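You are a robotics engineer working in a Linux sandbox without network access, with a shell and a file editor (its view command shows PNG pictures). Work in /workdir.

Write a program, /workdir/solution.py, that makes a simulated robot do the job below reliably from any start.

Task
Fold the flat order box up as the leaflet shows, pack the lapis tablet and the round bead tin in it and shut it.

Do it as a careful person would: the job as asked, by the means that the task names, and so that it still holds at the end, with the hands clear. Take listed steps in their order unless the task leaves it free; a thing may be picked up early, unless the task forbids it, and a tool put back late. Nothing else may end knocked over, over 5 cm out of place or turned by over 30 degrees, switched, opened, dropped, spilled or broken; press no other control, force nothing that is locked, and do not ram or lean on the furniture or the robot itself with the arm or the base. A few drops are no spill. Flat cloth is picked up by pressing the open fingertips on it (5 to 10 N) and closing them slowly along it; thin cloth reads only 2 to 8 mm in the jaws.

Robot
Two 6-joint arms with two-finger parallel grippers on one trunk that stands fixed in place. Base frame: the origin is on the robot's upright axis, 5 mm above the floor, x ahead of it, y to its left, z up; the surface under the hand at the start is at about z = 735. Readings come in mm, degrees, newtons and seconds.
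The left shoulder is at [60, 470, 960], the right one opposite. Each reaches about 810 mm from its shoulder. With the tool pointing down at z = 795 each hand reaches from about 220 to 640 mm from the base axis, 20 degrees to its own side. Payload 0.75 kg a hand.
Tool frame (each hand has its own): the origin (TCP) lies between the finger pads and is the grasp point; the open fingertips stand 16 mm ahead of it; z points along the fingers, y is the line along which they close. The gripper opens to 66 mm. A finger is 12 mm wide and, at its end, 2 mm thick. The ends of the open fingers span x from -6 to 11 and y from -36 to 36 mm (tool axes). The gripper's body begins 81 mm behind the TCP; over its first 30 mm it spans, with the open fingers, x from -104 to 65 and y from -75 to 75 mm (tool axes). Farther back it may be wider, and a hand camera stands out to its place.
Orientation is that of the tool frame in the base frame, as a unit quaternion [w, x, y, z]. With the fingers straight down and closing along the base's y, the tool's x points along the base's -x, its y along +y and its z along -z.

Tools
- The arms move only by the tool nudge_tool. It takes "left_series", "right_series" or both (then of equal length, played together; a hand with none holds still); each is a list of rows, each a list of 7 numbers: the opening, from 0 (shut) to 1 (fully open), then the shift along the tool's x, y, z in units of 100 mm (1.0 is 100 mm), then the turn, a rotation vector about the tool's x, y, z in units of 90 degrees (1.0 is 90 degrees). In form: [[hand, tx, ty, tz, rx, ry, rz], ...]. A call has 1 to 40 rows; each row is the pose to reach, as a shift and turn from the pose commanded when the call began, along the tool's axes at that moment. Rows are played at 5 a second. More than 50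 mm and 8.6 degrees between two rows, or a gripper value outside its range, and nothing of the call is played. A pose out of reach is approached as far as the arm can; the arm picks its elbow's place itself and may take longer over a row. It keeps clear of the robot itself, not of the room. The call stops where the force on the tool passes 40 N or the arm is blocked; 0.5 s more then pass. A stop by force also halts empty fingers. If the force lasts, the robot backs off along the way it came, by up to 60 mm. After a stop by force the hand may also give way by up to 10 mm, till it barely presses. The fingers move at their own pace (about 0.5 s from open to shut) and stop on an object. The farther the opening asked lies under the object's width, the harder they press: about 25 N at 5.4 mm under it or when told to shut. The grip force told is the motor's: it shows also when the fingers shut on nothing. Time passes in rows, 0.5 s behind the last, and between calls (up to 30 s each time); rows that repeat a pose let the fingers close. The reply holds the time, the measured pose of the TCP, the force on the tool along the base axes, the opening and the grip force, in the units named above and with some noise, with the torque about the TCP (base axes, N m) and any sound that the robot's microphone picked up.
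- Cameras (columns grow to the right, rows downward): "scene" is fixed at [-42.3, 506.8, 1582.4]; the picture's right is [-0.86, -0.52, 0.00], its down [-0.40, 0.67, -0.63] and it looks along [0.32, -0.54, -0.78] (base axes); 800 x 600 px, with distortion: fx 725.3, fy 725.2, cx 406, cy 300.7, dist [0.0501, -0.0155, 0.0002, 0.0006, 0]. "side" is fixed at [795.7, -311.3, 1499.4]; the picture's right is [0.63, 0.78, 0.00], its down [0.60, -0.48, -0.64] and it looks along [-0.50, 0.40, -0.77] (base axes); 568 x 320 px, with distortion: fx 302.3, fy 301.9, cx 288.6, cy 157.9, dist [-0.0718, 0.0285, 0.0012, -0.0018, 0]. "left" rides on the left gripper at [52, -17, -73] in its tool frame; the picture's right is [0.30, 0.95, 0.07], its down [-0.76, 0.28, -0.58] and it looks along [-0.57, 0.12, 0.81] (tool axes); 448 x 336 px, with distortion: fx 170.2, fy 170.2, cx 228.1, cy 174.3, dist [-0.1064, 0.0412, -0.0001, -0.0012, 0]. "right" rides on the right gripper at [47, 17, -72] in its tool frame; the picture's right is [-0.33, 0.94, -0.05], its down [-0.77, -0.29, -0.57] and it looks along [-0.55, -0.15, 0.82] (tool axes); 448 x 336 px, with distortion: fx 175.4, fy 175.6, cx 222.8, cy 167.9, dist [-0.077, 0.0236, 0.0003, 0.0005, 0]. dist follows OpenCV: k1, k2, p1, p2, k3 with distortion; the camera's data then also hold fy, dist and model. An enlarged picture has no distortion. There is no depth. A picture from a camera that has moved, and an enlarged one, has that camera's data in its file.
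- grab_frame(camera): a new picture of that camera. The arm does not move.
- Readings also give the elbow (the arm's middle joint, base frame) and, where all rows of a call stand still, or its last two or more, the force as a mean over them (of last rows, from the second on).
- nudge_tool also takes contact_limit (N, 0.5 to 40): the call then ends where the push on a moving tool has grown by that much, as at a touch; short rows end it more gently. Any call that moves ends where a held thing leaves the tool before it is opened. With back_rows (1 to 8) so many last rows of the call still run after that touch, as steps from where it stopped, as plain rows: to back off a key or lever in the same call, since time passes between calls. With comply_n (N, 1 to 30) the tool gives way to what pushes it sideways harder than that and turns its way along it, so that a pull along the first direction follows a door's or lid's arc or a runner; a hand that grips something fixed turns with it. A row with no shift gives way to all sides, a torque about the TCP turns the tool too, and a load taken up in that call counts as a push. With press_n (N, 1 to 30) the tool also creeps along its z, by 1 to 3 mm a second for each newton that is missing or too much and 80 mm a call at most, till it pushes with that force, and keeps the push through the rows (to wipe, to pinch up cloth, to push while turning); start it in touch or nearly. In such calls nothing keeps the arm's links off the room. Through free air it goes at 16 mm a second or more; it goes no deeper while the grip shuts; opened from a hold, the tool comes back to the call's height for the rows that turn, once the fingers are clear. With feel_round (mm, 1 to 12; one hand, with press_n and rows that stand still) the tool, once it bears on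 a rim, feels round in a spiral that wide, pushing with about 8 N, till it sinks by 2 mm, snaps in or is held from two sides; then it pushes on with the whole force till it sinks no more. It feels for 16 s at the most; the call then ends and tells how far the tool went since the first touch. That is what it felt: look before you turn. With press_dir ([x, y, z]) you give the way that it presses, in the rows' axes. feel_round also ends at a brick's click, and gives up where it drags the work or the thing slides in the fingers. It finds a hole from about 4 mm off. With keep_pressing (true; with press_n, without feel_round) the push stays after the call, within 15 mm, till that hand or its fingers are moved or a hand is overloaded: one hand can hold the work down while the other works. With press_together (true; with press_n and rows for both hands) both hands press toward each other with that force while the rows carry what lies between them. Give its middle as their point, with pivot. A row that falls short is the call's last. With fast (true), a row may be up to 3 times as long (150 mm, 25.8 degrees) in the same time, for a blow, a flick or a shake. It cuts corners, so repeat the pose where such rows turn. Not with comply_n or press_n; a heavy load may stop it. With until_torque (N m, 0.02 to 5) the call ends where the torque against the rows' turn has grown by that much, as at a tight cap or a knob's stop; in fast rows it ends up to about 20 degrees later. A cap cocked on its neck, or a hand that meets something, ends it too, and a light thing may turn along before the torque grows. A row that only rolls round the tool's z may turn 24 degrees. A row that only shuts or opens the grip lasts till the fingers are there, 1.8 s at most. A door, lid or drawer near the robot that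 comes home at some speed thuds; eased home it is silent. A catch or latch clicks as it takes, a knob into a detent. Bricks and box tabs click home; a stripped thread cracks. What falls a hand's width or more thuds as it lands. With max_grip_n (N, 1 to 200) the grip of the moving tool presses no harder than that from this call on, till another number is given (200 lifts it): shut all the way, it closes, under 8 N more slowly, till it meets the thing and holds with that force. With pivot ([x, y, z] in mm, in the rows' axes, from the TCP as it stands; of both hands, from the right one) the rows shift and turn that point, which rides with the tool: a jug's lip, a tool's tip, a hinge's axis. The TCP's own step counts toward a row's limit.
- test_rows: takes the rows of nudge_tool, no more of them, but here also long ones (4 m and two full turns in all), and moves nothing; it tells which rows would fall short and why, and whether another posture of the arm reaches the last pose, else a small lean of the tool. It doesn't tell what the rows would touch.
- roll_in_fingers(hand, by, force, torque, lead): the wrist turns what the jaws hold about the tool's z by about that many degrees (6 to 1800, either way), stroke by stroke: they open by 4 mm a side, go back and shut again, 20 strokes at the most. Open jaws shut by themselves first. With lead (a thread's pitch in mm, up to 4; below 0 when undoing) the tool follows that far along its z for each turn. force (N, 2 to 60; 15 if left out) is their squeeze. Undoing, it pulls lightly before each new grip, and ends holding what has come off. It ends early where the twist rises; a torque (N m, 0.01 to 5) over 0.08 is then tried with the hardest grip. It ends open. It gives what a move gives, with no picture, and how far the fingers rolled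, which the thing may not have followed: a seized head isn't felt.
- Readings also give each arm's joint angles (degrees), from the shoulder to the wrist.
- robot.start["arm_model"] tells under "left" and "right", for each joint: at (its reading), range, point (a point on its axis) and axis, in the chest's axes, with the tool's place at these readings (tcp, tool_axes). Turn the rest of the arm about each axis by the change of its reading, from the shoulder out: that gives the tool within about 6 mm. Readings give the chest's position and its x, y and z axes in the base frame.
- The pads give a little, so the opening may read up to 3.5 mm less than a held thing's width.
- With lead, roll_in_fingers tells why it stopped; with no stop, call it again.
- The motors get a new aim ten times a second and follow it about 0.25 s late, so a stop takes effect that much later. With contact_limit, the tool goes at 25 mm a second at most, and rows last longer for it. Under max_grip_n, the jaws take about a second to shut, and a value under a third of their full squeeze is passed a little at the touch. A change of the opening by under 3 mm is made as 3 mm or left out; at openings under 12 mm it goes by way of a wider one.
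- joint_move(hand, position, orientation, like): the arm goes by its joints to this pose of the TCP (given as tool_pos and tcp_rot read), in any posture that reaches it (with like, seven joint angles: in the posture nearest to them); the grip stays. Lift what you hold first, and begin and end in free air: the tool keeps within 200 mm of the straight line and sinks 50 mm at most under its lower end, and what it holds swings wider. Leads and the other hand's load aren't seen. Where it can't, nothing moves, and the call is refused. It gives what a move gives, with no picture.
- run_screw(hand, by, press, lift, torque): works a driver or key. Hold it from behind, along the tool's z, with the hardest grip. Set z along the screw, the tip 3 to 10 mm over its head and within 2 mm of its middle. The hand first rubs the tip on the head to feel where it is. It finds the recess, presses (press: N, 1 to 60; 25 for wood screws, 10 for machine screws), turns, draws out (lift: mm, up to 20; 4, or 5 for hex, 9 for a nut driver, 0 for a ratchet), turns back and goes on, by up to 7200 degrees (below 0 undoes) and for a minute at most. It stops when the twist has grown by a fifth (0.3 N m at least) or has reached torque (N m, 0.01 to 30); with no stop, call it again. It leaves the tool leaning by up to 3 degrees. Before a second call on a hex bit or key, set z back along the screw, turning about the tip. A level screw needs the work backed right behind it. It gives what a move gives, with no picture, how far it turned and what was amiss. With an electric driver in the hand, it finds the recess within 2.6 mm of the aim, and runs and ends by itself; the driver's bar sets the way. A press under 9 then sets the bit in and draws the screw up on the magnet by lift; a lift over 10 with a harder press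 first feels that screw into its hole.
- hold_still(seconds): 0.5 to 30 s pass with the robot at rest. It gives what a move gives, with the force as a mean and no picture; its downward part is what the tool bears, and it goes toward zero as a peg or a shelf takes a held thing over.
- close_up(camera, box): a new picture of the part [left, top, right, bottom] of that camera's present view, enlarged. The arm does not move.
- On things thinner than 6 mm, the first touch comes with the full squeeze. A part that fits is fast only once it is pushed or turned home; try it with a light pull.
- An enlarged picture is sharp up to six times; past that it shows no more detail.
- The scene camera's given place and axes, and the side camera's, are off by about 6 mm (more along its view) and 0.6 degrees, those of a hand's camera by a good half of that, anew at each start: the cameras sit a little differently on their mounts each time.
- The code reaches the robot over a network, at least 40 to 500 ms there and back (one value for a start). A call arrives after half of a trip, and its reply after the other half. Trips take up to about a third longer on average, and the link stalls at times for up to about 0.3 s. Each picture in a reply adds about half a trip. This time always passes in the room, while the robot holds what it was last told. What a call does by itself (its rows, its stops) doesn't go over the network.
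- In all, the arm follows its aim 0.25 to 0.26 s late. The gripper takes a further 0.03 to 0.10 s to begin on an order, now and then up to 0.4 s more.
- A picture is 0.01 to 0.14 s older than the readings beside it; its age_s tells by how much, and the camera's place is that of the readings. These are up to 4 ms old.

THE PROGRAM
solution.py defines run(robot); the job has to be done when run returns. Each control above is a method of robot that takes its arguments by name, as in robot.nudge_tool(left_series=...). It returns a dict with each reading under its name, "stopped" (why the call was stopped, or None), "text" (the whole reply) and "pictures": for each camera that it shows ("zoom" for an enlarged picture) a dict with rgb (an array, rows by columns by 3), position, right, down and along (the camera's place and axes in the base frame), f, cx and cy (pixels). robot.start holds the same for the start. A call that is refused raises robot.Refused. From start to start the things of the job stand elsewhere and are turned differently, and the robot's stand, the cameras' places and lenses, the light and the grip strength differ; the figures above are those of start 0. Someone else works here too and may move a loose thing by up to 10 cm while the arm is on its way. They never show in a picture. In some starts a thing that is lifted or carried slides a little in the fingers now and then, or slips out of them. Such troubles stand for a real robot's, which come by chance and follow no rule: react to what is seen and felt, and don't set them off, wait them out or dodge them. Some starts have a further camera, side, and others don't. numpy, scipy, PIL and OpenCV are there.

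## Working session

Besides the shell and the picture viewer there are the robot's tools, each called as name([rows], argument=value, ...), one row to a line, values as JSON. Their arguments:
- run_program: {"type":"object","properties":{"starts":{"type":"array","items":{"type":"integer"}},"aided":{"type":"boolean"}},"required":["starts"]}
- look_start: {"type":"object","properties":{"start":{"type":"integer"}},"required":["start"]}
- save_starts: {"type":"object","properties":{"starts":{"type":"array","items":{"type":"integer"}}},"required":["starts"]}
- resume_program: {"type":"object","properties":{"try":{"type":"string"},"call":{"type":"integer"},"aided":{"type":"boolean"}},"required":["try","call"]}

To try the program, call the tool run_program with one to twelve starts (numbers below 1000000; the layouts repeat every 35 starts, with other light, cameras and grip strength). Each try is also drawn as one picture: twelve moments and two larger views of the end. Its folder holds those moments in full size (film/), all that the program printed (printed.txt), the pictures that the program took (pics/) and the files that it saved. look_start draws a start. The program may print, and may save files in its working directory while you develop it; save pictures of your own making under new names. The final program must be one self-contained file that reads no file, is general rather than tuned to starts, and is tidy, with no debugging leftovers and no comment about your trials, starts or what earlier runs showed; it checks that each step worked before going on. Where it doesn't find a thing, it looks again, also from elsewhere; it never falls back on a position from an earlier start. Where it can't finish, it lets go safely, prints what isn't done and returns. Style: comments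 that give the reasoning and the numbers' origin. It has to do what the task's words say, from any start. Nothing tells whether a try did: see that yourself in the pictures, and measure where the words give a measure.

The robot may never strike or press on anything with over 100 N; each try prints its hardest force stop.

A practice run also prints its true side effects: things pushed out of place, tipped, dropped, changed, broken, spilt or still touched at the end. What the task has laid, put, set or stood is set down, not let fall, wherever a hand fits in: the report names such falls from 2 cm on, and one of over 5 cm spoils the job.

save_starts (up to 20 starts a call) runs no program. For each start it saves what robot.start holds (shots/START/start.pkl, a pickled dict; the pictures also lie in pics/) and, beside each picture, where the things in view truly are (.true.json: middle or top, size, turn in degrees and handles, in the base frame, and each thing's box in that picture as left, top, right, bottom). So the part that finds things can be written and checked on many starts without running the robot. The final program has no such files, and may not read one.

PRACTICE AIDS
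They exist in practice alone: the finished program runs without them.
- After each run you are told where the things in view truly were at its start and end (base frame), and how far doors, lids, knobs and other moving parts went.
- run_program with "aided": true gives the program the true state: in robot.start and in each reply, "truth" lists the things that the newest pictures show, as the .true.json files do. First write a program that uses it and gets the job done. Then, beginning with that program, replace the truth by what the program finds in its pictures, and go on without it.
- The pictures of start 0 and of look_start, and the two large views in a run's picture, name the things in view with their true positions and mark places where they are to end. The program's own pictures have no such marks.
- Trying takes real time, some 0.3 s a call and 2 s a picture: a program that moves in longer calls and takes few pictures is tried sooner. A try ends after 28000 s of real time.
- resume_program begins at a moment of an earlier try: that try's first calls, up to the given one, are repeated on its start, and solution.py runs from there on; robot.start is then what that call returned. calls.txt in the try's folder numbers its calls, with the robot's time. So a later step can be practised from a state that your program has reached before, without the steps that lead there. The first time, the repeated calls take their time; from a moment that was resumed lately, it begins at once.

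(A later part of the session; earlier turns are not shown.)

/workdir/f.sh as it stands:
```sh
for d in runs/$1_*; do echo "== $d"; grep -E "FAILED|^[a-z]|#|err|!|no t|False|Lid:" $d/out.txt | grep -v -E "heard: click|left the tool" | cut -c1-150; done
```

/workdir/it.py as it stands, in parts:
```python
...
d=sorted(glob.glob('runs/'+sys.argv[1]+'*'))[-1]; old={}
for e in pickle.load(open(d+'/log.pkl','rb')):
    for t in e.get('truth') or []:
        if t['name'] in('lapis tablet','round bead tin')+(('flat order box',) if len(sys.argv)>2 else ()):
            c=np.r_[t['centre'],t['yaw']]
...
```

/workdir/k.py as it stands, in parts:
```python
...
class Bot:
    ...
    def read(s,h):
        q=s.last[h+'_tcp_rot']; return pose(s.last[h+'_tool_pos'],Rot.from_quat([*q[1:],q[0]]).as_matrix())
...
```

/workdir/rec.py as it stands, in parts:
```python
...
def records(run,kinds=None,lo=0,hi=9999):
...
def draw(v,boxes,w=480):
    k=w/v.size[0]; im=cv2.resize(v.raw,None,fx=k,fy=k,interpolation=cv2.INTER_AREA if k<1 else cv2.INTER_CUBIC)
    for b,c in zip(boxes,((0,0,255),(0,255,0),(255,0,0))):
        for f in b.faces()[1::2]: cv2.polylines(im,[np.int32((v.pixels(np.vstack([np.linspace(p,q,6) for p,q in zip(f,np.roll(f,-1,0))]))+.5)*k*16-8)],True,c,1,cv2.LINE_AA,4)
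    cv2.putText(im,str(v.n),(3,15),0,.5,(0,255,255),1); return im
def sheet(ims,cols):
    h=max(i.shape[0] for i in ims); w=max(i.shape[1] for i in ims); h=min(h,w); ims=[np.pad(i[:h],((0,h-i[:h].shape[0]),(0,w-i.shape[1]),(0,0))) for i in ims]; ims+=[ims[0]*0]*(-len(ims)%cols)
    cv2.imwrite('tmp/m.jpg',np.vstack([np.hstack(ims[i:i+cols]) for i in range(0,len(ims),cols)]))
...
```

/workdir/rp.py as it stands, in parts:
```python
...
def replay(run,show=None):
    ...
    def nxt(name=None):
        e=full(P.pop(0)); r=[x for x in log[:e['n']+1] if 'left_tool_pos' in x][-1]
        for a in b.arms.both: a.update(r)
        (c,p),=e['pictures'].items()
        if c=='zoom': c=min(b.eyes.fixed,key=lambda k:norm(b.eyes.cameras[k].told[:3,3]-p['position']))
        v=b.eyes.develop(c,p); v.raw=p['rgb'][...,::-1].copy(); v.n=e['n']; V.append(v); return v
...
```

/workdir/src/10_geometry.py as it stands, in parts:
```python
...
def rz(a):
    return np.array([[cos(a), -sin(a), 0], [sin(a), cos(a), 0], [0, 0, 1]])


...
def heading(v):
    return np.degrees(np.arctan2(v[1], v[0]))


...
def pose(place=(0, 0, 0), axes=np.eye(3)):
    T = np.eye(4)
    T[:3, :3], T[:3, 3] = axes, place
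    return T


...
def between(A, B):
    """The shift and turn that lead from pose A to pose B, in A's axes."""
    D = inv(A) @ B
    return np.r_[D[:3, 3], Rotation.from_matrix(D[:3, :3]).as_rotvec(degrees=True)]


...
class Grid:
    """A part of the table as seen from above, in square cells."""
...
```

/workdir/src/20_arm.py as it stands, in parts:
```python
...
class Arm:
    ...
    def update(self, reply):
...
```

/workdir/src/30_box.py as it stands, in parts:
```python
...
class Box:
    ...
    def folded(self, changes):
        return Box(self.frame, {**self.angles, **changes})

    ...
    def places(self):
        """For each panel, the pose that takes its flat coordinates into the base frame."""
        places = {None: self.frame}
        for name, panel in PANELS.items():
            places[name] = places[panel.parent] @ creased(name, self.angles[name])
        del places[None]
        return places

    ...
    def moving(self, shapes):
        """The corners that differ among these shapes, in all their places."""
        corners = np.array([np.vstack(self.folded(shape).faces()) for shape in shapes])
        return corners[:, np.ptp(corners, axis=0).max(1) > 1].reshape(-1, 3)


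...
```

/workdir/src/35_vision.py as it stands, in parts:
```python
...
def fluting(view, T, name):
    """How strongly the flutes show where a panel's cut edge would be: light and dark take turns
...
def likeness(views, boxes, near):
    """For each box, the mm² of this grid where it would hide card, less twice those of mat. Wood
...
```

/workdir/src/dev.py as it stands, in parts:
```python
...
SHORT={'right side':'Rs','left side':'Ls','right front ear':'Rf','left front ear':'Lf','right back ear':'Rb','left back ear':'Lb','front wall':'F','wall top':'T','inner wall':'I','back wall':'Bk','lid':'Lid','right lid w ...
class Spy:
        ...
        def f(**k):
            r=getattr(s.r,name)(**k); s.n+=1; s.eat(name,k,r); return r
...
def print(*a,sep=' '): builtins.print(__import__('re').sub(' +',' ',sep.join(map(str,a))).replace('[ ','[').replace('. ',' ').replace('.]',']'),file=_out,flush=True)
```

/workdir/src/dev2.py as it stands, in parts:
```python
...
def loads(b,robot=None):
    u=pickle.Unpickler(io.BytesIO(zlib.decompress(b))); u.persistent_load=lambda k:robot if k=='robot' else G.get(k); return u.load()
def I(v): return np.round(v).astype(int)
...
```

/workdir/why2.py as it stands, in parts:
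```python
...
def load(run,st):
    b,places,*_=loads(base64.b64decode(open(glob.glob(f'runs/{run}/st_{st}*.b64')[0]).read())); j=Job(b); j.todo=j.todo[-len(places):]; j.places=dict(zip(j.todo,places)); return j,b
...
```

```bash
cd /workdir; cp -r src old/src_run89; bash f.sh 089 | grep -v "^end" | cut -c1-170; ls runs/089_start338/st_lid*
```

```text
== runs/089_start194
638 Lid: Bk91 Lid90 Rw88 Lw88 Fl90 m88/87,88/87 e3
== runs/089_start28
174 look err [5.3 -0.5 -0.4]
753 Lid: Bk91 Lid91 Rw88 Lw88 Fl90 m88/87,88/87 
== runs/089_start319
411 Bk FAILED: Bk9 Lid-3 m2/29,35/0 
back wall: not in place yet
419 Bk FAILED: 
552 look err [0.6 5 -0.1]
569 look err [1.1 5.9 -0 ]
705 Lid: Bk91 Lid92 Rw88 Lw88 m88/87,88/87 
== runs/089_start321
748 Lid: Bk91 Lid92 Rw88 Lw88 m88/87,88/87 
== runs/089_start325
638 Lid: Bk91 Lid92 Rw88 Lw88 m88/87,88/87 
== runs/089_start331
450 Bk FAILED: Bk9 Lid-3 m2/30,35/0 
back wall: not in place yet
458 Bk FAILED: 
757 Lid: Bk91 Lid92 Rw88 Lw88 m88/87,88/87 
== runs/089_start333
651 Lid: Bk91 Lid92 Rw88 Lw88 m88/87,88/87 
== runs/089_start335
160 Ls: Ls82 to[364 -147]6 False0f0f111121011122 m86/82 
697 Lid: Bk91 Lid92 Rw88 Lw88 m88/87,88/87 
== runs/089_start338
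398 Bk FAILED: Bk10 Lid-3 m2/30,35/0 
back wall: not in place yet
406 Bk FAILED: 
751 Lid FAILED: Bk91 Lid83 Rw88 Lw88 Fl54 !Rw40/87 m40/87,88/87 m88/88,88/88 !Fl88/54 
lid: not in place yet
758 Lid: !Fl88/54 e5
== runs/089_start339
lid: the right arm cannot reach [56 66 18 26 96 -84]
703 Lid FAILED: Bk46 Lid27 Rw59 !Lw88/56 m88/86,88/56 e4
775 Lid: Bk90 Lid91 Rw88 Lw88 to[375 87]17 m88/88,88/87 e3
== runs/089_start341
134 -: no tin tin[1 0] tin[2 1] tin[3 -2] rake tin[1 2] tin[-1 1] tab[-4 8]0 tab[-2 0]1 rake tab[-2 1]-3 tab[-2 5]1 
727 Lid: Bk91 Lid91 Rw88 Lw88 Fl90 m88/87,88/87 
== runs/089_start342
652 packing: to[372 82]16 tab[45 -48]1 no tablet tab[1 4]2 tab[2 3]-2 tab[-2 4]0 tin[3 3] tin[-1 4] tab[-2 2]0 tin[-1 3] e4
710 Lid: Bk90 Lid92 Rw88 Lw88 m88/87,88/87 e3
runs/089_start338/st_lid_669.b64
```

```bash
cd /workdir && export OMP_NUM_THREADS=1 OPENBLAS_NUM_THREADS=1 && cat > lid.py <<'P'
# lid.py run lo hi : true lid/flap/back angles, box place and the tips in the box frame
from rec import *
d=glob.glob('runs/'+sys.argv[1]+'*')[-1]; b,places,C,*_=loads(base64.b64decode(open(sorted(glob.glob(d+'/st_*.b64'))[0]).read()))
S={v:k for k,v in SHORT.items()}; A={}; B=None
for e in pickle.load(open(d+'/log.pkl','rb')):
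    for t in e.get('truth') or []:
        if t['name']=='flat order box': B=C@pose([*t['centre'][:2],b.room.table],rz(t['yaw']-180))
        n=t['name'].replace('flat order box ','')
        if n in SHORT: A[SHORT[n]]=t['now']
    if int(sys.argv[2])<=e['n']<=int(sys.argv[3]) and 'left_tool_pos' in e:
        for a in b.arms.both: a.update(e)
        print(e['n'],*[f'{k}{A[k]:.0f}' for k in (sys.argv[4].split(',') if len(sys.argv)>4 else ('Bk','Lid','Fl'))],*[f"{a.name[0]}{I((inv(B)@a.tip)[:3,3]).tolist()}F{I(a.force@B[:3,:3]).tolist()}".replace(' ','') for a in b.arms.both],*I([*B[:2,3],heading(B[:,0])]))
P
python3 lid.py 089_start338 686 742; echo; python3 lid.py 089_start335 668 690
```

```text
686 Bk15 Lid-1 Fl84 l[-1,76,50]F[0,1,10] r[-55,-257,34]F[6,0,-4] 374 84 16
687 Bk15 Lid-1 Fl84 l[-1,76,50]F[1,1,10] r[-57,-257,33]F[0,-1,3] 374 84 16
688 Bk14 Lid-1 Fl84 l[-1,76,50]F[1,-1,9] r[-58,-230,31]F[-4,-1,2] 374 84 16
689 Bk84 Lid8 Fl84 l[-1,76,50]F[0,1,10] r[-57,-56,182]F[-6,-5,0] 374 84 16
690 Bk91 Lid41 Fl84 l[0,76,50]F[1,1,10] r[-74,-11,120]F[-6,-7,1] 374 84 16
691 Bk91 Lid41 Fl84 l[127,-4,92]F[-6,3,2] r[-73,-12,120]F[-6,-6,2] 373 85 15
692 Bk82 Lid30 Fl84 l[125,-33,120]F[-6,5,1] r[-89,-40,136]F[7,5,-1] 373 85 15
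693 Bk82 Lid29 Fl84 l[74,-23,117]F[9,-5,0] r[-57,-34,124]F[-9,-7,0] 377 87 15
694 Bk82 Lid54 Fl84 l[74,14,69]F[5,1,1] r[-55,-3,89]F[0,0,8] 376 85 13
695 Bk90 Lid52 Fl84 l[130,14,68]F[-6,4,2] r[-65,-22,92]F[-4,-5,1] 369 86 12
708 Bk90 Lid52 Fl84 l[124,-32,120]F[-7,5,0] r[-90,-38,135]F[3,4,-2] 369 86 12
709 Bk90 Lid52 Fl84 l[64,-25,115]F[6,-4,-2] r[-43,-37,126]F[-5,-6,0] 369 86 12
710 Bk91 Lid74 Fl84 l[64,1,75]F[1,-2,8] r[-45,-4,88]F[-7,-13,5] 370 87 12
711 Bk91 Lid74 Fl83 l[152,-7,69]F[-7,4,1] r[-47,-24,92]F[4,4,-2] 343 92 14
724 Bk91 Lid74 Fl83 l[152,-6,68]F[-6,3,2] r[-40,12,115]F[-7,-7,0] 343 92 14
725 Bk91 Lid74 Fl83 l[38,102,71]F[4,-3,-2] r[-40,12,115]F[-8,-8,0] 343 92 14
726 Bk91 Lid74 Fl83 l[37,102,71]F[5,-2,-2] r[-42,22,96]F[-7,-6,-1] 343 92 14
731 Bk90 Lid74 Fl87 l[34,78,57]F[-4,5,2] r[-44,33,97]F[-4,-5,1] 346 79 10
732 Bk91 Lid73 Fl90 l[28,77,56]F[-2,9,4] r[-43,34,83]F[-8,-18,16] 347 84 6
733 Bk91 Lid73 Fl91 l[28,77,56]F[-2,8,3] r[-43,34,83]F[-5,-11,10] 347 84 6
734 Bk91 Lid73 Fl91 l[28,77,56]F[-2,7,4] r[-43,34,83]F[-4,-11,17] 347 84 6
735 Bk91 Lid73 Fl91 l[28,77,56]F[-3,8,2] r[-43,34,83]F[-4,-11,17] 347 84 6
736 Bk91 Lid73 Fl91 l[28,77,56]F[-3,8,4] r[-43,34,83]F[1,-4,22] 347 84 6
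737 Bk91 Lid73 Fl89 l[22,112,70]F[4,-3,-3] r[-43,35,83]F[2,-4,19] 347 84 6
738 Bk91 Lid73 Fl88 l[20,103,70]F[3,-3,-3] r[-43,34,82]F[-4,-9,21] 350 93 6
739 Bk91 Lid73 Fl88 l[20,102,70]F[4,-3,-3] r[-43,34,82]F[3,0,23] 350 94 6
740 Bk91 Lid73 Fl87 l[20,102,70]F[4,-3,-3] r[-43,34,82]F[1,-2,24] 350 94 6
741 Bk90 Lid74 Fl86 l[20,102,70]F[4,-3,-3] r[-43,34,82]F[-1,-6,21] 350 94 6
742 Bk90 Lid74 Fl85 l[20,102,70]F[3,-3,-3] r[-43,33,82]F[0,-2,23] 350 94 6

675 Bk91 Lid55 Fl86 l[131,29,67]F[-5,2,1] r[-40,16,116]F[-8,-8,0] 366 75 10
676 Bk91 Lid55 Fl86 l[39,101,72]F[4,-3,-3] r[-40,16,116]F[-9,-8,0] 366 75 10
677 Bk91 Lid62 Fl86 l[38,100,72]F[5,-2,-3] r[-40,25,102]F[-6,-9,2] 366 76 10
682 Bk91 Lid62 Fl107 l[41,62,57]F[-3,5,2] r[-40,25,101]F[-5,-8,2] 366 76 10
683 Bk91 Lid77 Fl118 l[39,67,52]F[0,6,-3] r[-39,33,75]F[-8,-13,11] 367 76 8
684 Bk91 Lid77 Fl118 l[39,67,52]F[-2,6,-2] r[-39,33,74]F[-1,-4,5] 367 76 8
685 Bk91 Lid77 Fl118 l[38,67,52]F[-2,5,-2] r[-40,33,74]F[0,-1,8] 368 76 8
686 Bk91 Lid78 Fl117 l[38,67,52]F[-2,6,-2] r[-40,33,74]F[1,-2,7] 368 76 8
687 Bk91 Lid78 Fl97 l[37,100,72]F[5,-3,-3] r[-39,34,74]F[2,0,4] 367 76 8
688 Bk91 Lid92 Fl88 l[37,99,72]F[4,-3,-4] r[-41,34,48]F[-7,-10,7] 367 77 8
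689 Bk91 Lid92 Fl88 l[37,99,72]F[4,-3,-3] r[-41,35,48]F[2,2,2] 367 77 8
690 Bk91 Lid92 Fl88 l[37,99,72]F[5,-3,-4] r[-40,27,99]F[7,9,-2] 367 77 8
```

```bash
cd /workdir && export OMP_NUM_THREADS=1 OPENBLAS_NUM_THREADS=1; cat > x9.py <<'P'
from rec import *
ims=[]
for run in sys.argv[1:]:
  for kind,args,V,prior,truth,T,C in records(run,['measure']):
    if 'near wing' in args[0][0] and 'far wing' in args[0][0]:
        shapes=args[0]; boxes=[prior.folded(s) for s in shapes]; corners=prior.moving(shapes); border=20+np.ptp(corners[:,2]); g=Grid(corners.min(0)-border,corners.max(0)+border,1.5)
        print(run,V[-1].n,'prior',[round(prior.angles[k]) for k in('back wall','lid','near wing','far wing')],'true',[round(truth.angles[k]) for k in('back wall','lid','near wing','far wing')],I(between(truth.frame,prior.frame)[[0,1,5]]))
        for v in V:
            L=likeness([v],boxes,g)/2/130; f=lambda b,n:100*max(0,fluting(v,b.places()[n],n)-.04)
            print('   ',v.camera.name,'near in-out',round(L[3]-L[1],1),round(f(boxes[3],'near wing')-f(boxes[1],'near wing'),1),'far',round(L[3]-L[2],1),round(f(boxes[3],'far wing')-f(boxes[2],'far wing'),1))
        ims+=[draw(v,[],320) for v in V]; break
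sheet(ims,4)
P
python3 x9.py 089_start338 089_start339
```

```text
089_start338 707 prior [89, 54, 40, 88] true [90, 52, 87, 87] [0 2 0]
    left near in-out 0.0 0 far 0.0 0.5
    right near in-out -7.1 0 far 0.0 0
    scene near in-out 0.0 0 far 0.0 0
    side near in-out 0.0 0 far 12.0 0
089_start339 694 prior [87, 44, 88, 88] true [85, 42, 86, 56] [0 1 0]
    left near in-out 0.0 0 far 0.0 0
    right near in-out 0.0 0 far -0.0 0
    scene near in-out 0.0 0 far 0.0 0
    side near in-out 10.3 0 far 2.1 0
```

View /workdir/tmp/m.jpg

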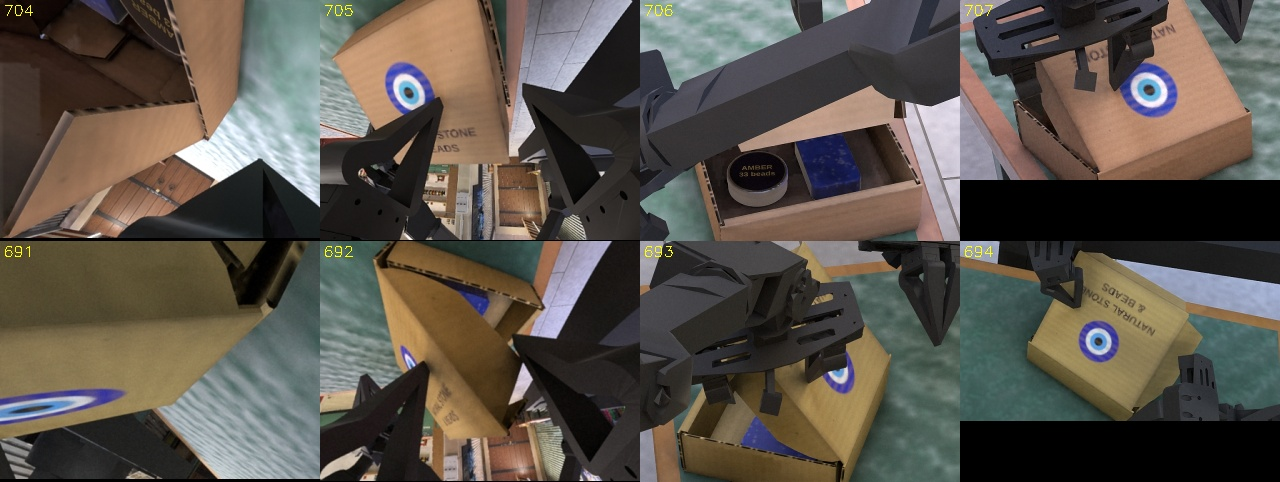

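```bash
cd /workdir && export OMP_NUM_THREADS=1 OPENBLAS_NUM_THREADS=1 && cat > x10.py <<'P'
from rec import *
for d in sorted(glob.glob('runs/07[2-7]*/rec.pkl')+glob.glob('runs/08[389]*/rec.pkl')):
    R,_=pickle.load(open(d,'rb')); o=[]; seen=False
    for b in R[-22:]:
        kind,args,views,prior,truth,T,_,C=loads(b)
        if kind=='measure' and 'near wing' in args[0][0] and 'far wing' in args[0][0]:
            o.append(f"{prior.angles['back wall']+prior.angles['lid']:.0f}/{truth.angles['back wall']+truth.angles['lid']:.0f}"+('!' if min(truth.angles['near wing'],truth.angles['far wing'])<80 else '')+('?' if min(prior.angles['near wing'],prior.angles['far wing'])<80 else ''))
        if kind=='look' and prior.angles['lid']==66 and truth: o.append(f"p{truth.angles['lid']:.0f}")
    if o: print(d.split('start')[1][:-8]+':',*o,end='; ')
P
python3 x10.py
```

```text
12: 144/144 p61; 15: 144/144 p61; 35: 145/145 p62; 37: 147/147 p64; 52: 143/144 p62; 78: 145/146 p65; 9: 145/146 p63; 108: 145/145 p64; 110: 146/146 p63; 116: 143/143 p61; 122: 147/147 p64; 146: 145/145 p62; 71: 146/146 p62; 83: 145/145 p62; 84: 144/144 p61; 140: 144/144 p63; 145: 145/145 p63; 148: 146/147 p63; 151: 144/144 p61; 21: 144/144 p62; 22: 145/144 p62; 25: 145/144 p61; 175: 144/144 p62; 183: 146/147 p63; 57: 143/143 p61; 60: 145/145 p62; 194: 144/144 p61; 28: 146/146 p63; 319: 145/146 p62; 321: 139/145 p63; 325: 145/144 p62; 331: 143/144 p61; 333: 145/146 p63; 335: 145/146 p62; 338: 144/142? 153/164 p74; 339: 131/127! 145/145 p62; 341: 143/143 p60; 342: 145/146 p64; 
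```

```bash
cd /workdir && grep -n "^class \|    def " src/60_work.py | head -120 && wc -l src/*.py
```

```text
4:class Work:
11:    def __init__(self, bench):
15:    def scenes(self, box):
19:    def do(self):
23:    def check(self, *arms):
30:class Fold(Work):
35:    def __init__(self, bench, name, home, along, spots, peak, dwell, rest, brace=0, effort=1):
47:    def point(self, out, up):
50:    def strokes(self, lean, tilt):
55:        def step(x, z, push=0, down=0, grip=OPEN):
58:        def arc(a, depth, push):
72:    def scenes(self, box):
75:    def rub(self, way):
87:    def do(self):
102:class Ear(Work):
108:    def __init__(self, bench, k, end, squeeze, dwell, rest):
115:    def strokes(self, side, lean, tilt):
118:        def step(a, z, grip, finger):
130:    def scenes(self, box):
134:    def do(self):
145:class Front(Work):
152:    def strokes(self):
156:        def step(y, z, lean, grip, finger, push=(0, 0)):
159:        def arc(a, r, grip=60, finger=1):
162:        def astride(y, z, lean, push=(0, 0), off=0):
179:    def scenes(self, box):
186:    def do(self):
190:        def follow(*strokes):
232:    def check(self, *arms):
273:class Back(Work):
280:    def scenes(self, box):
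281:        def arc(*place):
291:    def do(self):
310:    def check(self, *arms):
320:class Shut(Work):
328:    def right_strokes(self, steepest):
329:        def astride(a, wing, out=0, along=97, push=0):
338:        def level(a, push=0):
350:    def left_strokes(self):
351:        def on_wing(a, wing, out=0):
356:        def before(x, y, z, lean=35, push=0):
366:    def scenes(self, box):
369:    def squeeze(self, push, guide, force):
379:    def bear_down(self, stroke):
390:    def do(self):
422:    def check(self, *arms):
432:class Pack(Work):
439:    def scenes(self, box):
444:    def inside(self, name):
451:    def packed(self, name):
454:    def do(self):
460:    def check(self, *arms):
    13 src/00_header.py
   144 src/10_geometry.py
    35 src/15_hand.py
   253 src/20_arm.py
   128 src/30_box.py
   369 src/35_vision.py
   117 src/37_eyes.py
   121 src/40_room.py
   405 src/50_bench.py
   465 src/60_work.py
   180 src/70_job.py
    41 src/dev.py
    97 src/dev2.py
    25 src/devhand.py
  2393 total
```

```bash
cd /workdir && awk '/^class Shut/,0' src/60_work.py
```

```text
class Shut(Work):
    """Close the lid. Nothing latches it: it stays down by the wings, which spring out against the
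    sides. So both hands squeeze them in well before they reach the sides' edges, at 38 degrees.
    They bear on the wings' edges; on their slanted faces they would only push the lid away."""

    name, home, footing = "lid", (372, 82, 16), [(0, 68)]
    turned = (45, 60, 76, 92)       # the wings' angles on the way in; the push adds 8 degrees

    def right_strokes(self, steepest):
        def astride(a, wing, out=0, along=97, push=0):
            """One fingertip on the lid, the other finger across the near wing's edge. As the wing
            turns, the hand rolls about that finger's border, so that the edge need not slide."""
            x, depth = WING_X + 40 * cos(wing) + 3 + out, 45 * sin(wing)
            border = 22 + a / 5     # its slope against the lid
            roll = about([0, sin(a - border), cos(a - border)], -np.degrees(np.arcsin((depth + 2) / OPEN / cos(border))))
            axes = roll @ slanted(self.right, max(45 - a, np.interp(wing, (0, 90), (27, steepest))))
            return at(on_lid(a, -x, depth, along), axes, OPEN, 1, push * (cos(a) * Y - sin(a) * Z))

        def level(a, push=0):
            return astride(a, -2, -50, 112, push)

        # A finger that slides up the lid while it presses shoves the box, so it eases off for that.
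        return dict(hover=[behind(-55, 2, 205)], under=[behind(-55, 2, 178)], lift=rising(-55, 191),
                    lean=[astride(3, 0, 12, 112), astride(20, 8, -12), astride(42, 8, -12, 101)],
                    ready=[astride(18, 8, -5), astride(18, 28, 5)], squeeze=[astride(18, wing) for wing in self.turned],
                    enter=[astride(a, 92, push=6) for a in (36, 52)],
                    free=[astride(54, 92, 18, push=6), astride(53, 12, -16, 77)],
                    ease=[level(54)], poise=[level(63, 4)], tuck=[level(72, 6), level(80, 6)],
                    press=[level(91, 6)], back=[level(80), level(65)])

    def left_strokes(self):
        def on_wing(a, wing, out=0):
            """The flank of the shut fingers across the far wing's edge, overhanging it by 10 degrees."""
            axes = about([0, sin(18), cos(18)], 10) @ about([0, 1, -1], 23) @ slanted(self.left, 45)
            return at(on_lid(a, WING_X + 40 * cos(wing) + 5 + out, 40 * sin(wing) - 10 + a / 10, 80), axes, 0)

        def before(x, y, z, lean=35, push=0):
            return at([x, y, z], slanted(self.left, lean, 6), 0, 0, -push * Z)

        around = [before(40, 100, 70, 40), before(118, 90, 80, 45)]
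        return dict(hover=[before(0, 73, 63)], press=[before(0, 73, 54), before(0, 73, 54, push=25)],
                    change=[before(0, 73, 54), before(10, 95, 68), *around, on_wing(42, 45, 15)],
                    ready=[on_wing(18, 45, 12)] * 2, squeeze=[on_wing(18, wing) for wing in self.turned],
                    enter=[on_wing(a, 92) for a in (36, 52)], free=[on_wing(54, 92, out) for out in (25, 45)],
                    away=around[::-1], horn=[before(40, 74, 64), before(40, 63, 57)], back=[before(40, 80, 64), around[0]])

    def scenes(self, box):
        return [{self.right: [self.right_strokes(steepest) for steepest in (10, 18)]}, {self.left: [self.left_strokes()]}]

    def squeeze(self, push, guide, force):
        """Bring the lid down to where the sides hold the wings; says whether both went in."""
        bench, left, right = self.bench, self.left, self.right
        for stroke, shares in (("ready", (0, 0)), ("squeeze", (0, .4, .75, 1)), ("enter", (1, 1)), ("free", (0, 0))):
            bench.together({arm: [step._replace(push=step.push - arm.side * share * force * X) for step, share in zip(way[stroke], shares)]
                            for arm, way in ((left, guide), (right, push))}, 35)
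        bench.expect({"back wall": 88, "lid": 57, "near wing": 88, "far wing": 88})
        bench.look(left, right, shapes=any_of({"lid": (45, 51, 57), "near wing": (40, 88), "far wing": (40, 88)}))
        return bench.measure(any_of({"near wing": (40, 88), "far wing": (40, 88)}), left, right) == [88, 88]

    def bear_down(self, stroke):
        """The wings' friction holds the soft arm back: push on until the fingertip has arrived."""
        right, last = self.right, stroke[-1]
        self.bench.go(right, stroke, 35)
        for _ in range(4):
            short = unit(right.push) @ (right.goal - right.tip)[:3, 3]
            if short < 3.5:
                break
            last = last._replace(push=last.push + min(short / 2, 4) * unit(last.push))
            self.bench.go(right, [last])

    def do(self):
        bench, left, right = self.bench, self.left, self.right
        (push,), (guide,) = map(bench.ways, self.scenes(bench.box))
        if bench.box.angles["flap"] < 70:
            raise Trouble("the flap has gone outside the front wall")
        if bench.box.angles["lid"] < 45:
            bench.pin(left, guide)
            bench.approach(right, *push["hover"])
            bench.expect({"back wall": 55, "lid": 30})
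            for stroke, speed in (("under", 40), ("lift", 90), ("lean", 85)):
                bench.go(right, push[stroke], speed)
            bench.go(left, guide["change"], 100)
            if not any(self.squeeze(push, guide, force) for force in (8, 13)):
                raise Trouble("the wings do not go in")
            bench.go(right, push["ease"])
            bench.go(left, guide["away"], 90)
        else:
            bench.approach(right, *push["ease"])
            bench.approach(left, guide["away"][-1])
        if bench.box.angles["lid"] < 62:
            self.bear_down(push["poise"])
            bench.expect({"lid": 66})
            bench.look(left, right)
        bench.go(left, guide["horn"])
        self.bear_down(push["tuck"])
        bench.go(left, guide["back"])
        self.bear_down(push["press"])
        bench.go(right, push["press"], rest=25)
        bench.go(right, push["back"])
        bench.expect({"back wall": 90, "lid": 90, "flap": 88})
        bench.park(right)

    def check(self, *arms):
        sprung = any_of({"back wall": range(10, 85, 9), "lid": range(0, 40, 9), "near wing": [50], "far wing": [52], "flap": [88]})
        caught = {"back wall": [89], "near wing": [88], "far wing": [88]}
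        self.bench.overlook()
        self.bench.look(self.left, self.right, shapes=sprung + any_of({**caught, "lid": range(48, 91, 3), "flap": [88]})
                        + any_of({**caught, "lid": (84, 90), "flap": range(-70, 70, 25)}))
        back, lid, flap = (self.bench.box.angles[name] for name in ("back wall", "lid", "flap"))
        return back > 83 and back + lid > 174 and flap > 70


class Pack(Work):
    """Lay both items on the floor of the box, at the place where it will be shut."""

    name, home, footing = "packing", Shut.home, Shut.footing
    # Side by side, 13 mm apart, and 12 mm or more from where the wings and the flap come down.
    seats = {"tablet": pose([-28, -5, CARD], rz(90)), "tin": pose([36, -5, CARD])}

    def scenes(self, box):
        """Those of shutting, where the hands must also reach a box that has been turned a little."""
        return [{arm: [dict(way, turned=[placed(pose(axes=rz(-6)), step) for step in way["ready"]]) for way in ways]}
                for scene in Shut(self.bench).scenes(box) for arm, ways in scene.items()]

    def inside(self, name):
        """How far an item lies inside the walls, with its nearest edge."""
        item = self.bench.items[name] or self.bench.seek(name)
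        T, radius = inv(self.bench.box.frame) @ item.frame, item.size[3]
        # The double front wall and the back ears leave 160 by 140 mm of the floor.
        return min([80, 70] - abs(T[:2, 3] + [0, 2]) - abs(T[:2, :2]) @ (item.size[:2] / 2 - radius) - radius)

    def packed(self, name):
        return self.inside(name) > 7        # the wings and the flap take 5 mm

    def do(self):
        for name, seat in self.seats.items():
            if not self.packed(name):
                self.bench.look()
                self.bench.carry(name, [seat @ pose(axes=rz(turn)) for turn in (0, 180)], True)

    def check(self, *arms):
        self.bench.look(self.left)
        for name, seat in self.seats.items():
            if self.inside(name) > -30:
                self.bench.spot_near(name, apply(self.bench.box.frame, seat[:3, 3]))
        return all(map(self.packed, self.seats))
```

```bash
cd /workdir && cat src/70_job.py
```

```text
# ---------------------------------------------------------------- the job

ROOMY, ENOUGH = 11, 6       # mm to spare: asked of a new place, and of one where the box already is


def leaflet(bench):
    """The steps in the leaflet's order. Each crease is overbent so that it springs back to where
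    it is needed: sides and flap to about square, the wings only half way. The back ears have to be
    past square, or the back wall jams under them; the front ones short of it, for the inner wall."""
    return [Fold(bench, "far side", None, -20, [(-15, -10)], 138, 9, 84),
            Fold(bench, "near side", Ear.home, -20, [(15, -10), (5, -10)], 138, 9, 84, -9),
            Ear(bench, -1, "back", 8, 1, 94), Ear(bench, 1, "back", 8, 1, 94),
            Ear(bench, -1, "front", 14, 0, 84), Ear(bench, 1, "front", 14, 0, 84),
            Front(bench), Back(bench),
            Fold(bench, "far wing", Back.home, -205, [(-30, -190), (-30, -175)], 100, 0, 52),
            Fold(bench, "near wing", Back.home, -192, [(30, -190), (30, -175)], 100, 0, 52, -9, 1.3),
            Fold(bench, "flap", Back.home, 0, [(0, -150)], 143, 5, 86),
            Pack(bench), Shut(bench)]


class Job:
    """Takes the box through the leaflet's steps, each at a place where the hands have room for it."""

    def __init__(self, bench):
        self.bench, self.todo, self.places = bench, leaflet(bench), {}
        self.to_items = None

    def clearance(self, points):
        """How far these points of the box are from the other things on the table."""
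        return min(self.bench.room.from_leaflet(points).min(), lookup(self.to_items, TABLE.index(points)).min())

    def room_for(self, work, box, least):
        """Room to spare for a step with the box there, and where each hand comes as low as the
        items are high; None if it is no more than `least`."""
        room = self.bench.room
        feet = apply(box.frame, [[x, y, 0] for x, y in [*product((-42, 42), (-42, 42)), *work.footing]])
        margin, hands = min(room.footing(feet).min(), self.clearance(box.edges())), []
        for scene in work.scenes(box):
            choice = margin > least and self.bench.choose(box, scene, least)
            if not choice:
                return None
            hands += [body[body[:, 2] - body[:, 3] < room.table + 22] for body in choice.bodies]
            low = np.vstack(hands)
            margin = (lookup(self.to_items, TABLE.index(low)) - low[:, 3]).min(initial=min(margin, choice.margin))
        return (margin, hands) if margin > least else None

    def place_for(self, work, box, wanted=ROOMY):
        """The place nearest to its home where a step has room, and to which the box can be brought."""
        turn = heading(box.frame[:, 0])
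        home = np.array(work.home or [*box.frame[:2, 3], turn])
        shifts = np.array(list(product(range(-135, 136, 15), range(-400, 401, 20), range(-30, 31, 10) if work.home else [0])))
        clear = min(5, self.clearance(box.edges()) - 5)
        least, best = -6, None
        for x, y, turn in home + shifts[np.argsort(norm(shifts * [1, 1, 2.5], axis=1))[:700]]:
            there = box.put(pose([x, y, box.frame[2, 3]], rz(turn)))
            found = self.room_for(work, there, least)
            if found and self.clearance(box.swept(there.frame)) > clear:
                least, best = found[0] + 1, there
                if least > wanted:
                    break
        if not best:
            raise Trouble(f"there is no room on the table for the {work.name}")
        return best

    def plan(self):
        """Give each step its place. Tells how far each cell of the table is from all that is used."""
        box, used = self.bench.box, False
        for work in self.todo:
            before = box
            if not self.room_for(work, box, ROOMY if work.home else ENOUGH):
                box = self.place_for(work, box)
            self.places[work] = box.frame
            used = used | TABLE.hull(before.swept(box.frame))
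            for hand in self.room_for(work, box, -6)[1]:
                used |= TABLE.hull(np.vstack([hand[:, :3], box.frame[:3, 3]]))
            box = box.folded(work.result)
        return TABLE.distance(used)

    def clear_away(self, name, spare):
        """If an item lies where the box will be worked on, or out of the packing hand's reach, put it aside."""
        bench, room = self.bench, self.bench.room
        item = bench.items[name] or bench.seek(name)
        radius = norm(item.size[:2] / 2 - item.size[3]) + item.size[3]
        if lookup(spare, TABLE.index(item.frame[:3, 3])) > radius + 25 and bench.grasp(item, alike(item))[0] > ENOUGH:
            return
        # It has to be safely on the table and clear of other things; the work's way comes second.
        around = np.min([room.to_edge + 35, room.to_leaflet - 20, bench.from_items(TABLE.xy, name)], 0)
        safe = (around > radius + 5) & (norm(TABLE.xy - bench.left.shoulder[:2], axis=-1) < 650)
        merit = np.minimum(np.minimum(spare, around), radius + 35) - norm(TABLE.xy - [400, 320], axis=-1) / 25
        for xy in TABLE.xy[safe][np.argsort(-merit[safe])][::3]:
            places = [pose([*xy, room.table], rz(turn)) for turn in (0, 30, -30, 60, -60, 90, -90)]
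            if bench.grasp(item._replace(frame=places[2]), places)[0] > ROOMY:
                return bench.carry(name, places)
        raise Trouble(f"there is no room to put the {name} aside")

    def make_room(self):
        """Plan the work and put the items out of its way. On a cramped table it has to go round them."""
        self.to_items = np.full(TABLE.xy.shape[:2], 999.)
        spare = self.plan()
        for name in reversed(ITEMS):
            try:
                self.clear_away(name, spare)
            except Trouble as trouble:
                print(f"{name}: {trouble}")
                self.let_go()
                self.clear_away(name, spare)
        self.bench.park(self.bench.left)
        self.to_items = self.bench.from_items(TABLE.xy)
        if self.to_items[spare < 0].min() < AMPLE:
            self.plan()

    def bring(self, work, wanted):
        """Move the box, if the step has too little room where it is."""
        bench = self.bench
        first = bench.box.frame
        for _ in range(6):
            if self.room_for(work, bench.box, wanted) or norm(between(bench.box.frame, self.places[work])) < 6:
                break
            (bench.shift if work.home else bench.slide)(self.places[work])
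        if not work.home and norm(between(first, bench.box.frame)) > 60:
            bench.calibration.lies.append(bench.box.frame)
            if bench.calibrate():
                bench.adopt_calibration()

    def let_go(self):
        """Open any pinch and stand back: first the hand with more room above it, a pinning one last."""
        def turn(arm):
            return arm.push.any(), -bench.arms.margin(arm, [Step(raised(arm.goal, up), arm.grip) for up in (20, 40, 60)])

        bench = self.bench
        for arm in bench.arms.both:
            if 0 < arm.width < 20 and arm.grip < arm.width - 1:
                bench.grip(arm, 30)
        bench.park(*sorted(bench.arms.both, key=turn))
        bench.expect({"floor": 0})

    def finish(self, work):
        """Do a step until it is seen to be done. Before each new try, stand back and look again. After
        two, see whether an item has come into the way, and find more room for hands that were hindered."""
        hindered = 0
        for again in range(7):
            try:
                if again:
                    self.let_go()
                    if work.check(*self.bench.arms.both):
                        return
                if again == 2 and not isinstance(work, (Pack, Shut)):
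                    for item in filter(None, list(self.bench.items.values())):
                        self.bench.spot_near(item.name, item.frame[:3, 3])
                    self.make_room()
                if hindered == 2:
                    self.places[work] = self.place_for(work, self.bench.box, AMPLE).frame
                self.bring(work, ENOUGH if hindered < 2 else AMPLE)
                work.do()
                if work.check(work.arm):
                    return self.let_go()
                print(f"{work.name}: not in place yet")
            except Trouble as trouble:
                print(f"{work.name}: {trouble}")
                hindered += 1
        raise Trouble(f"the {work.name} does not come right")

    def do(self):
        self.bench.survey()
        self.make_room()
        while self.todo:
            self.finish(self.todo[0])
            self.todo.pop(0)


def run(robot):
    job = Job(Bench(robot))
    try:
        job.do()
    except Exception as trouble:        # whatever it is, the hands must not be left bearing on anything
        print(f"Stopped: {trouble}. Not done: {', '.join(work.name for work in job.todo)}.")
        with suppress(Trouble):
            job.let_go()
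    else:
        print("The box is folded, packed and shut.")
```

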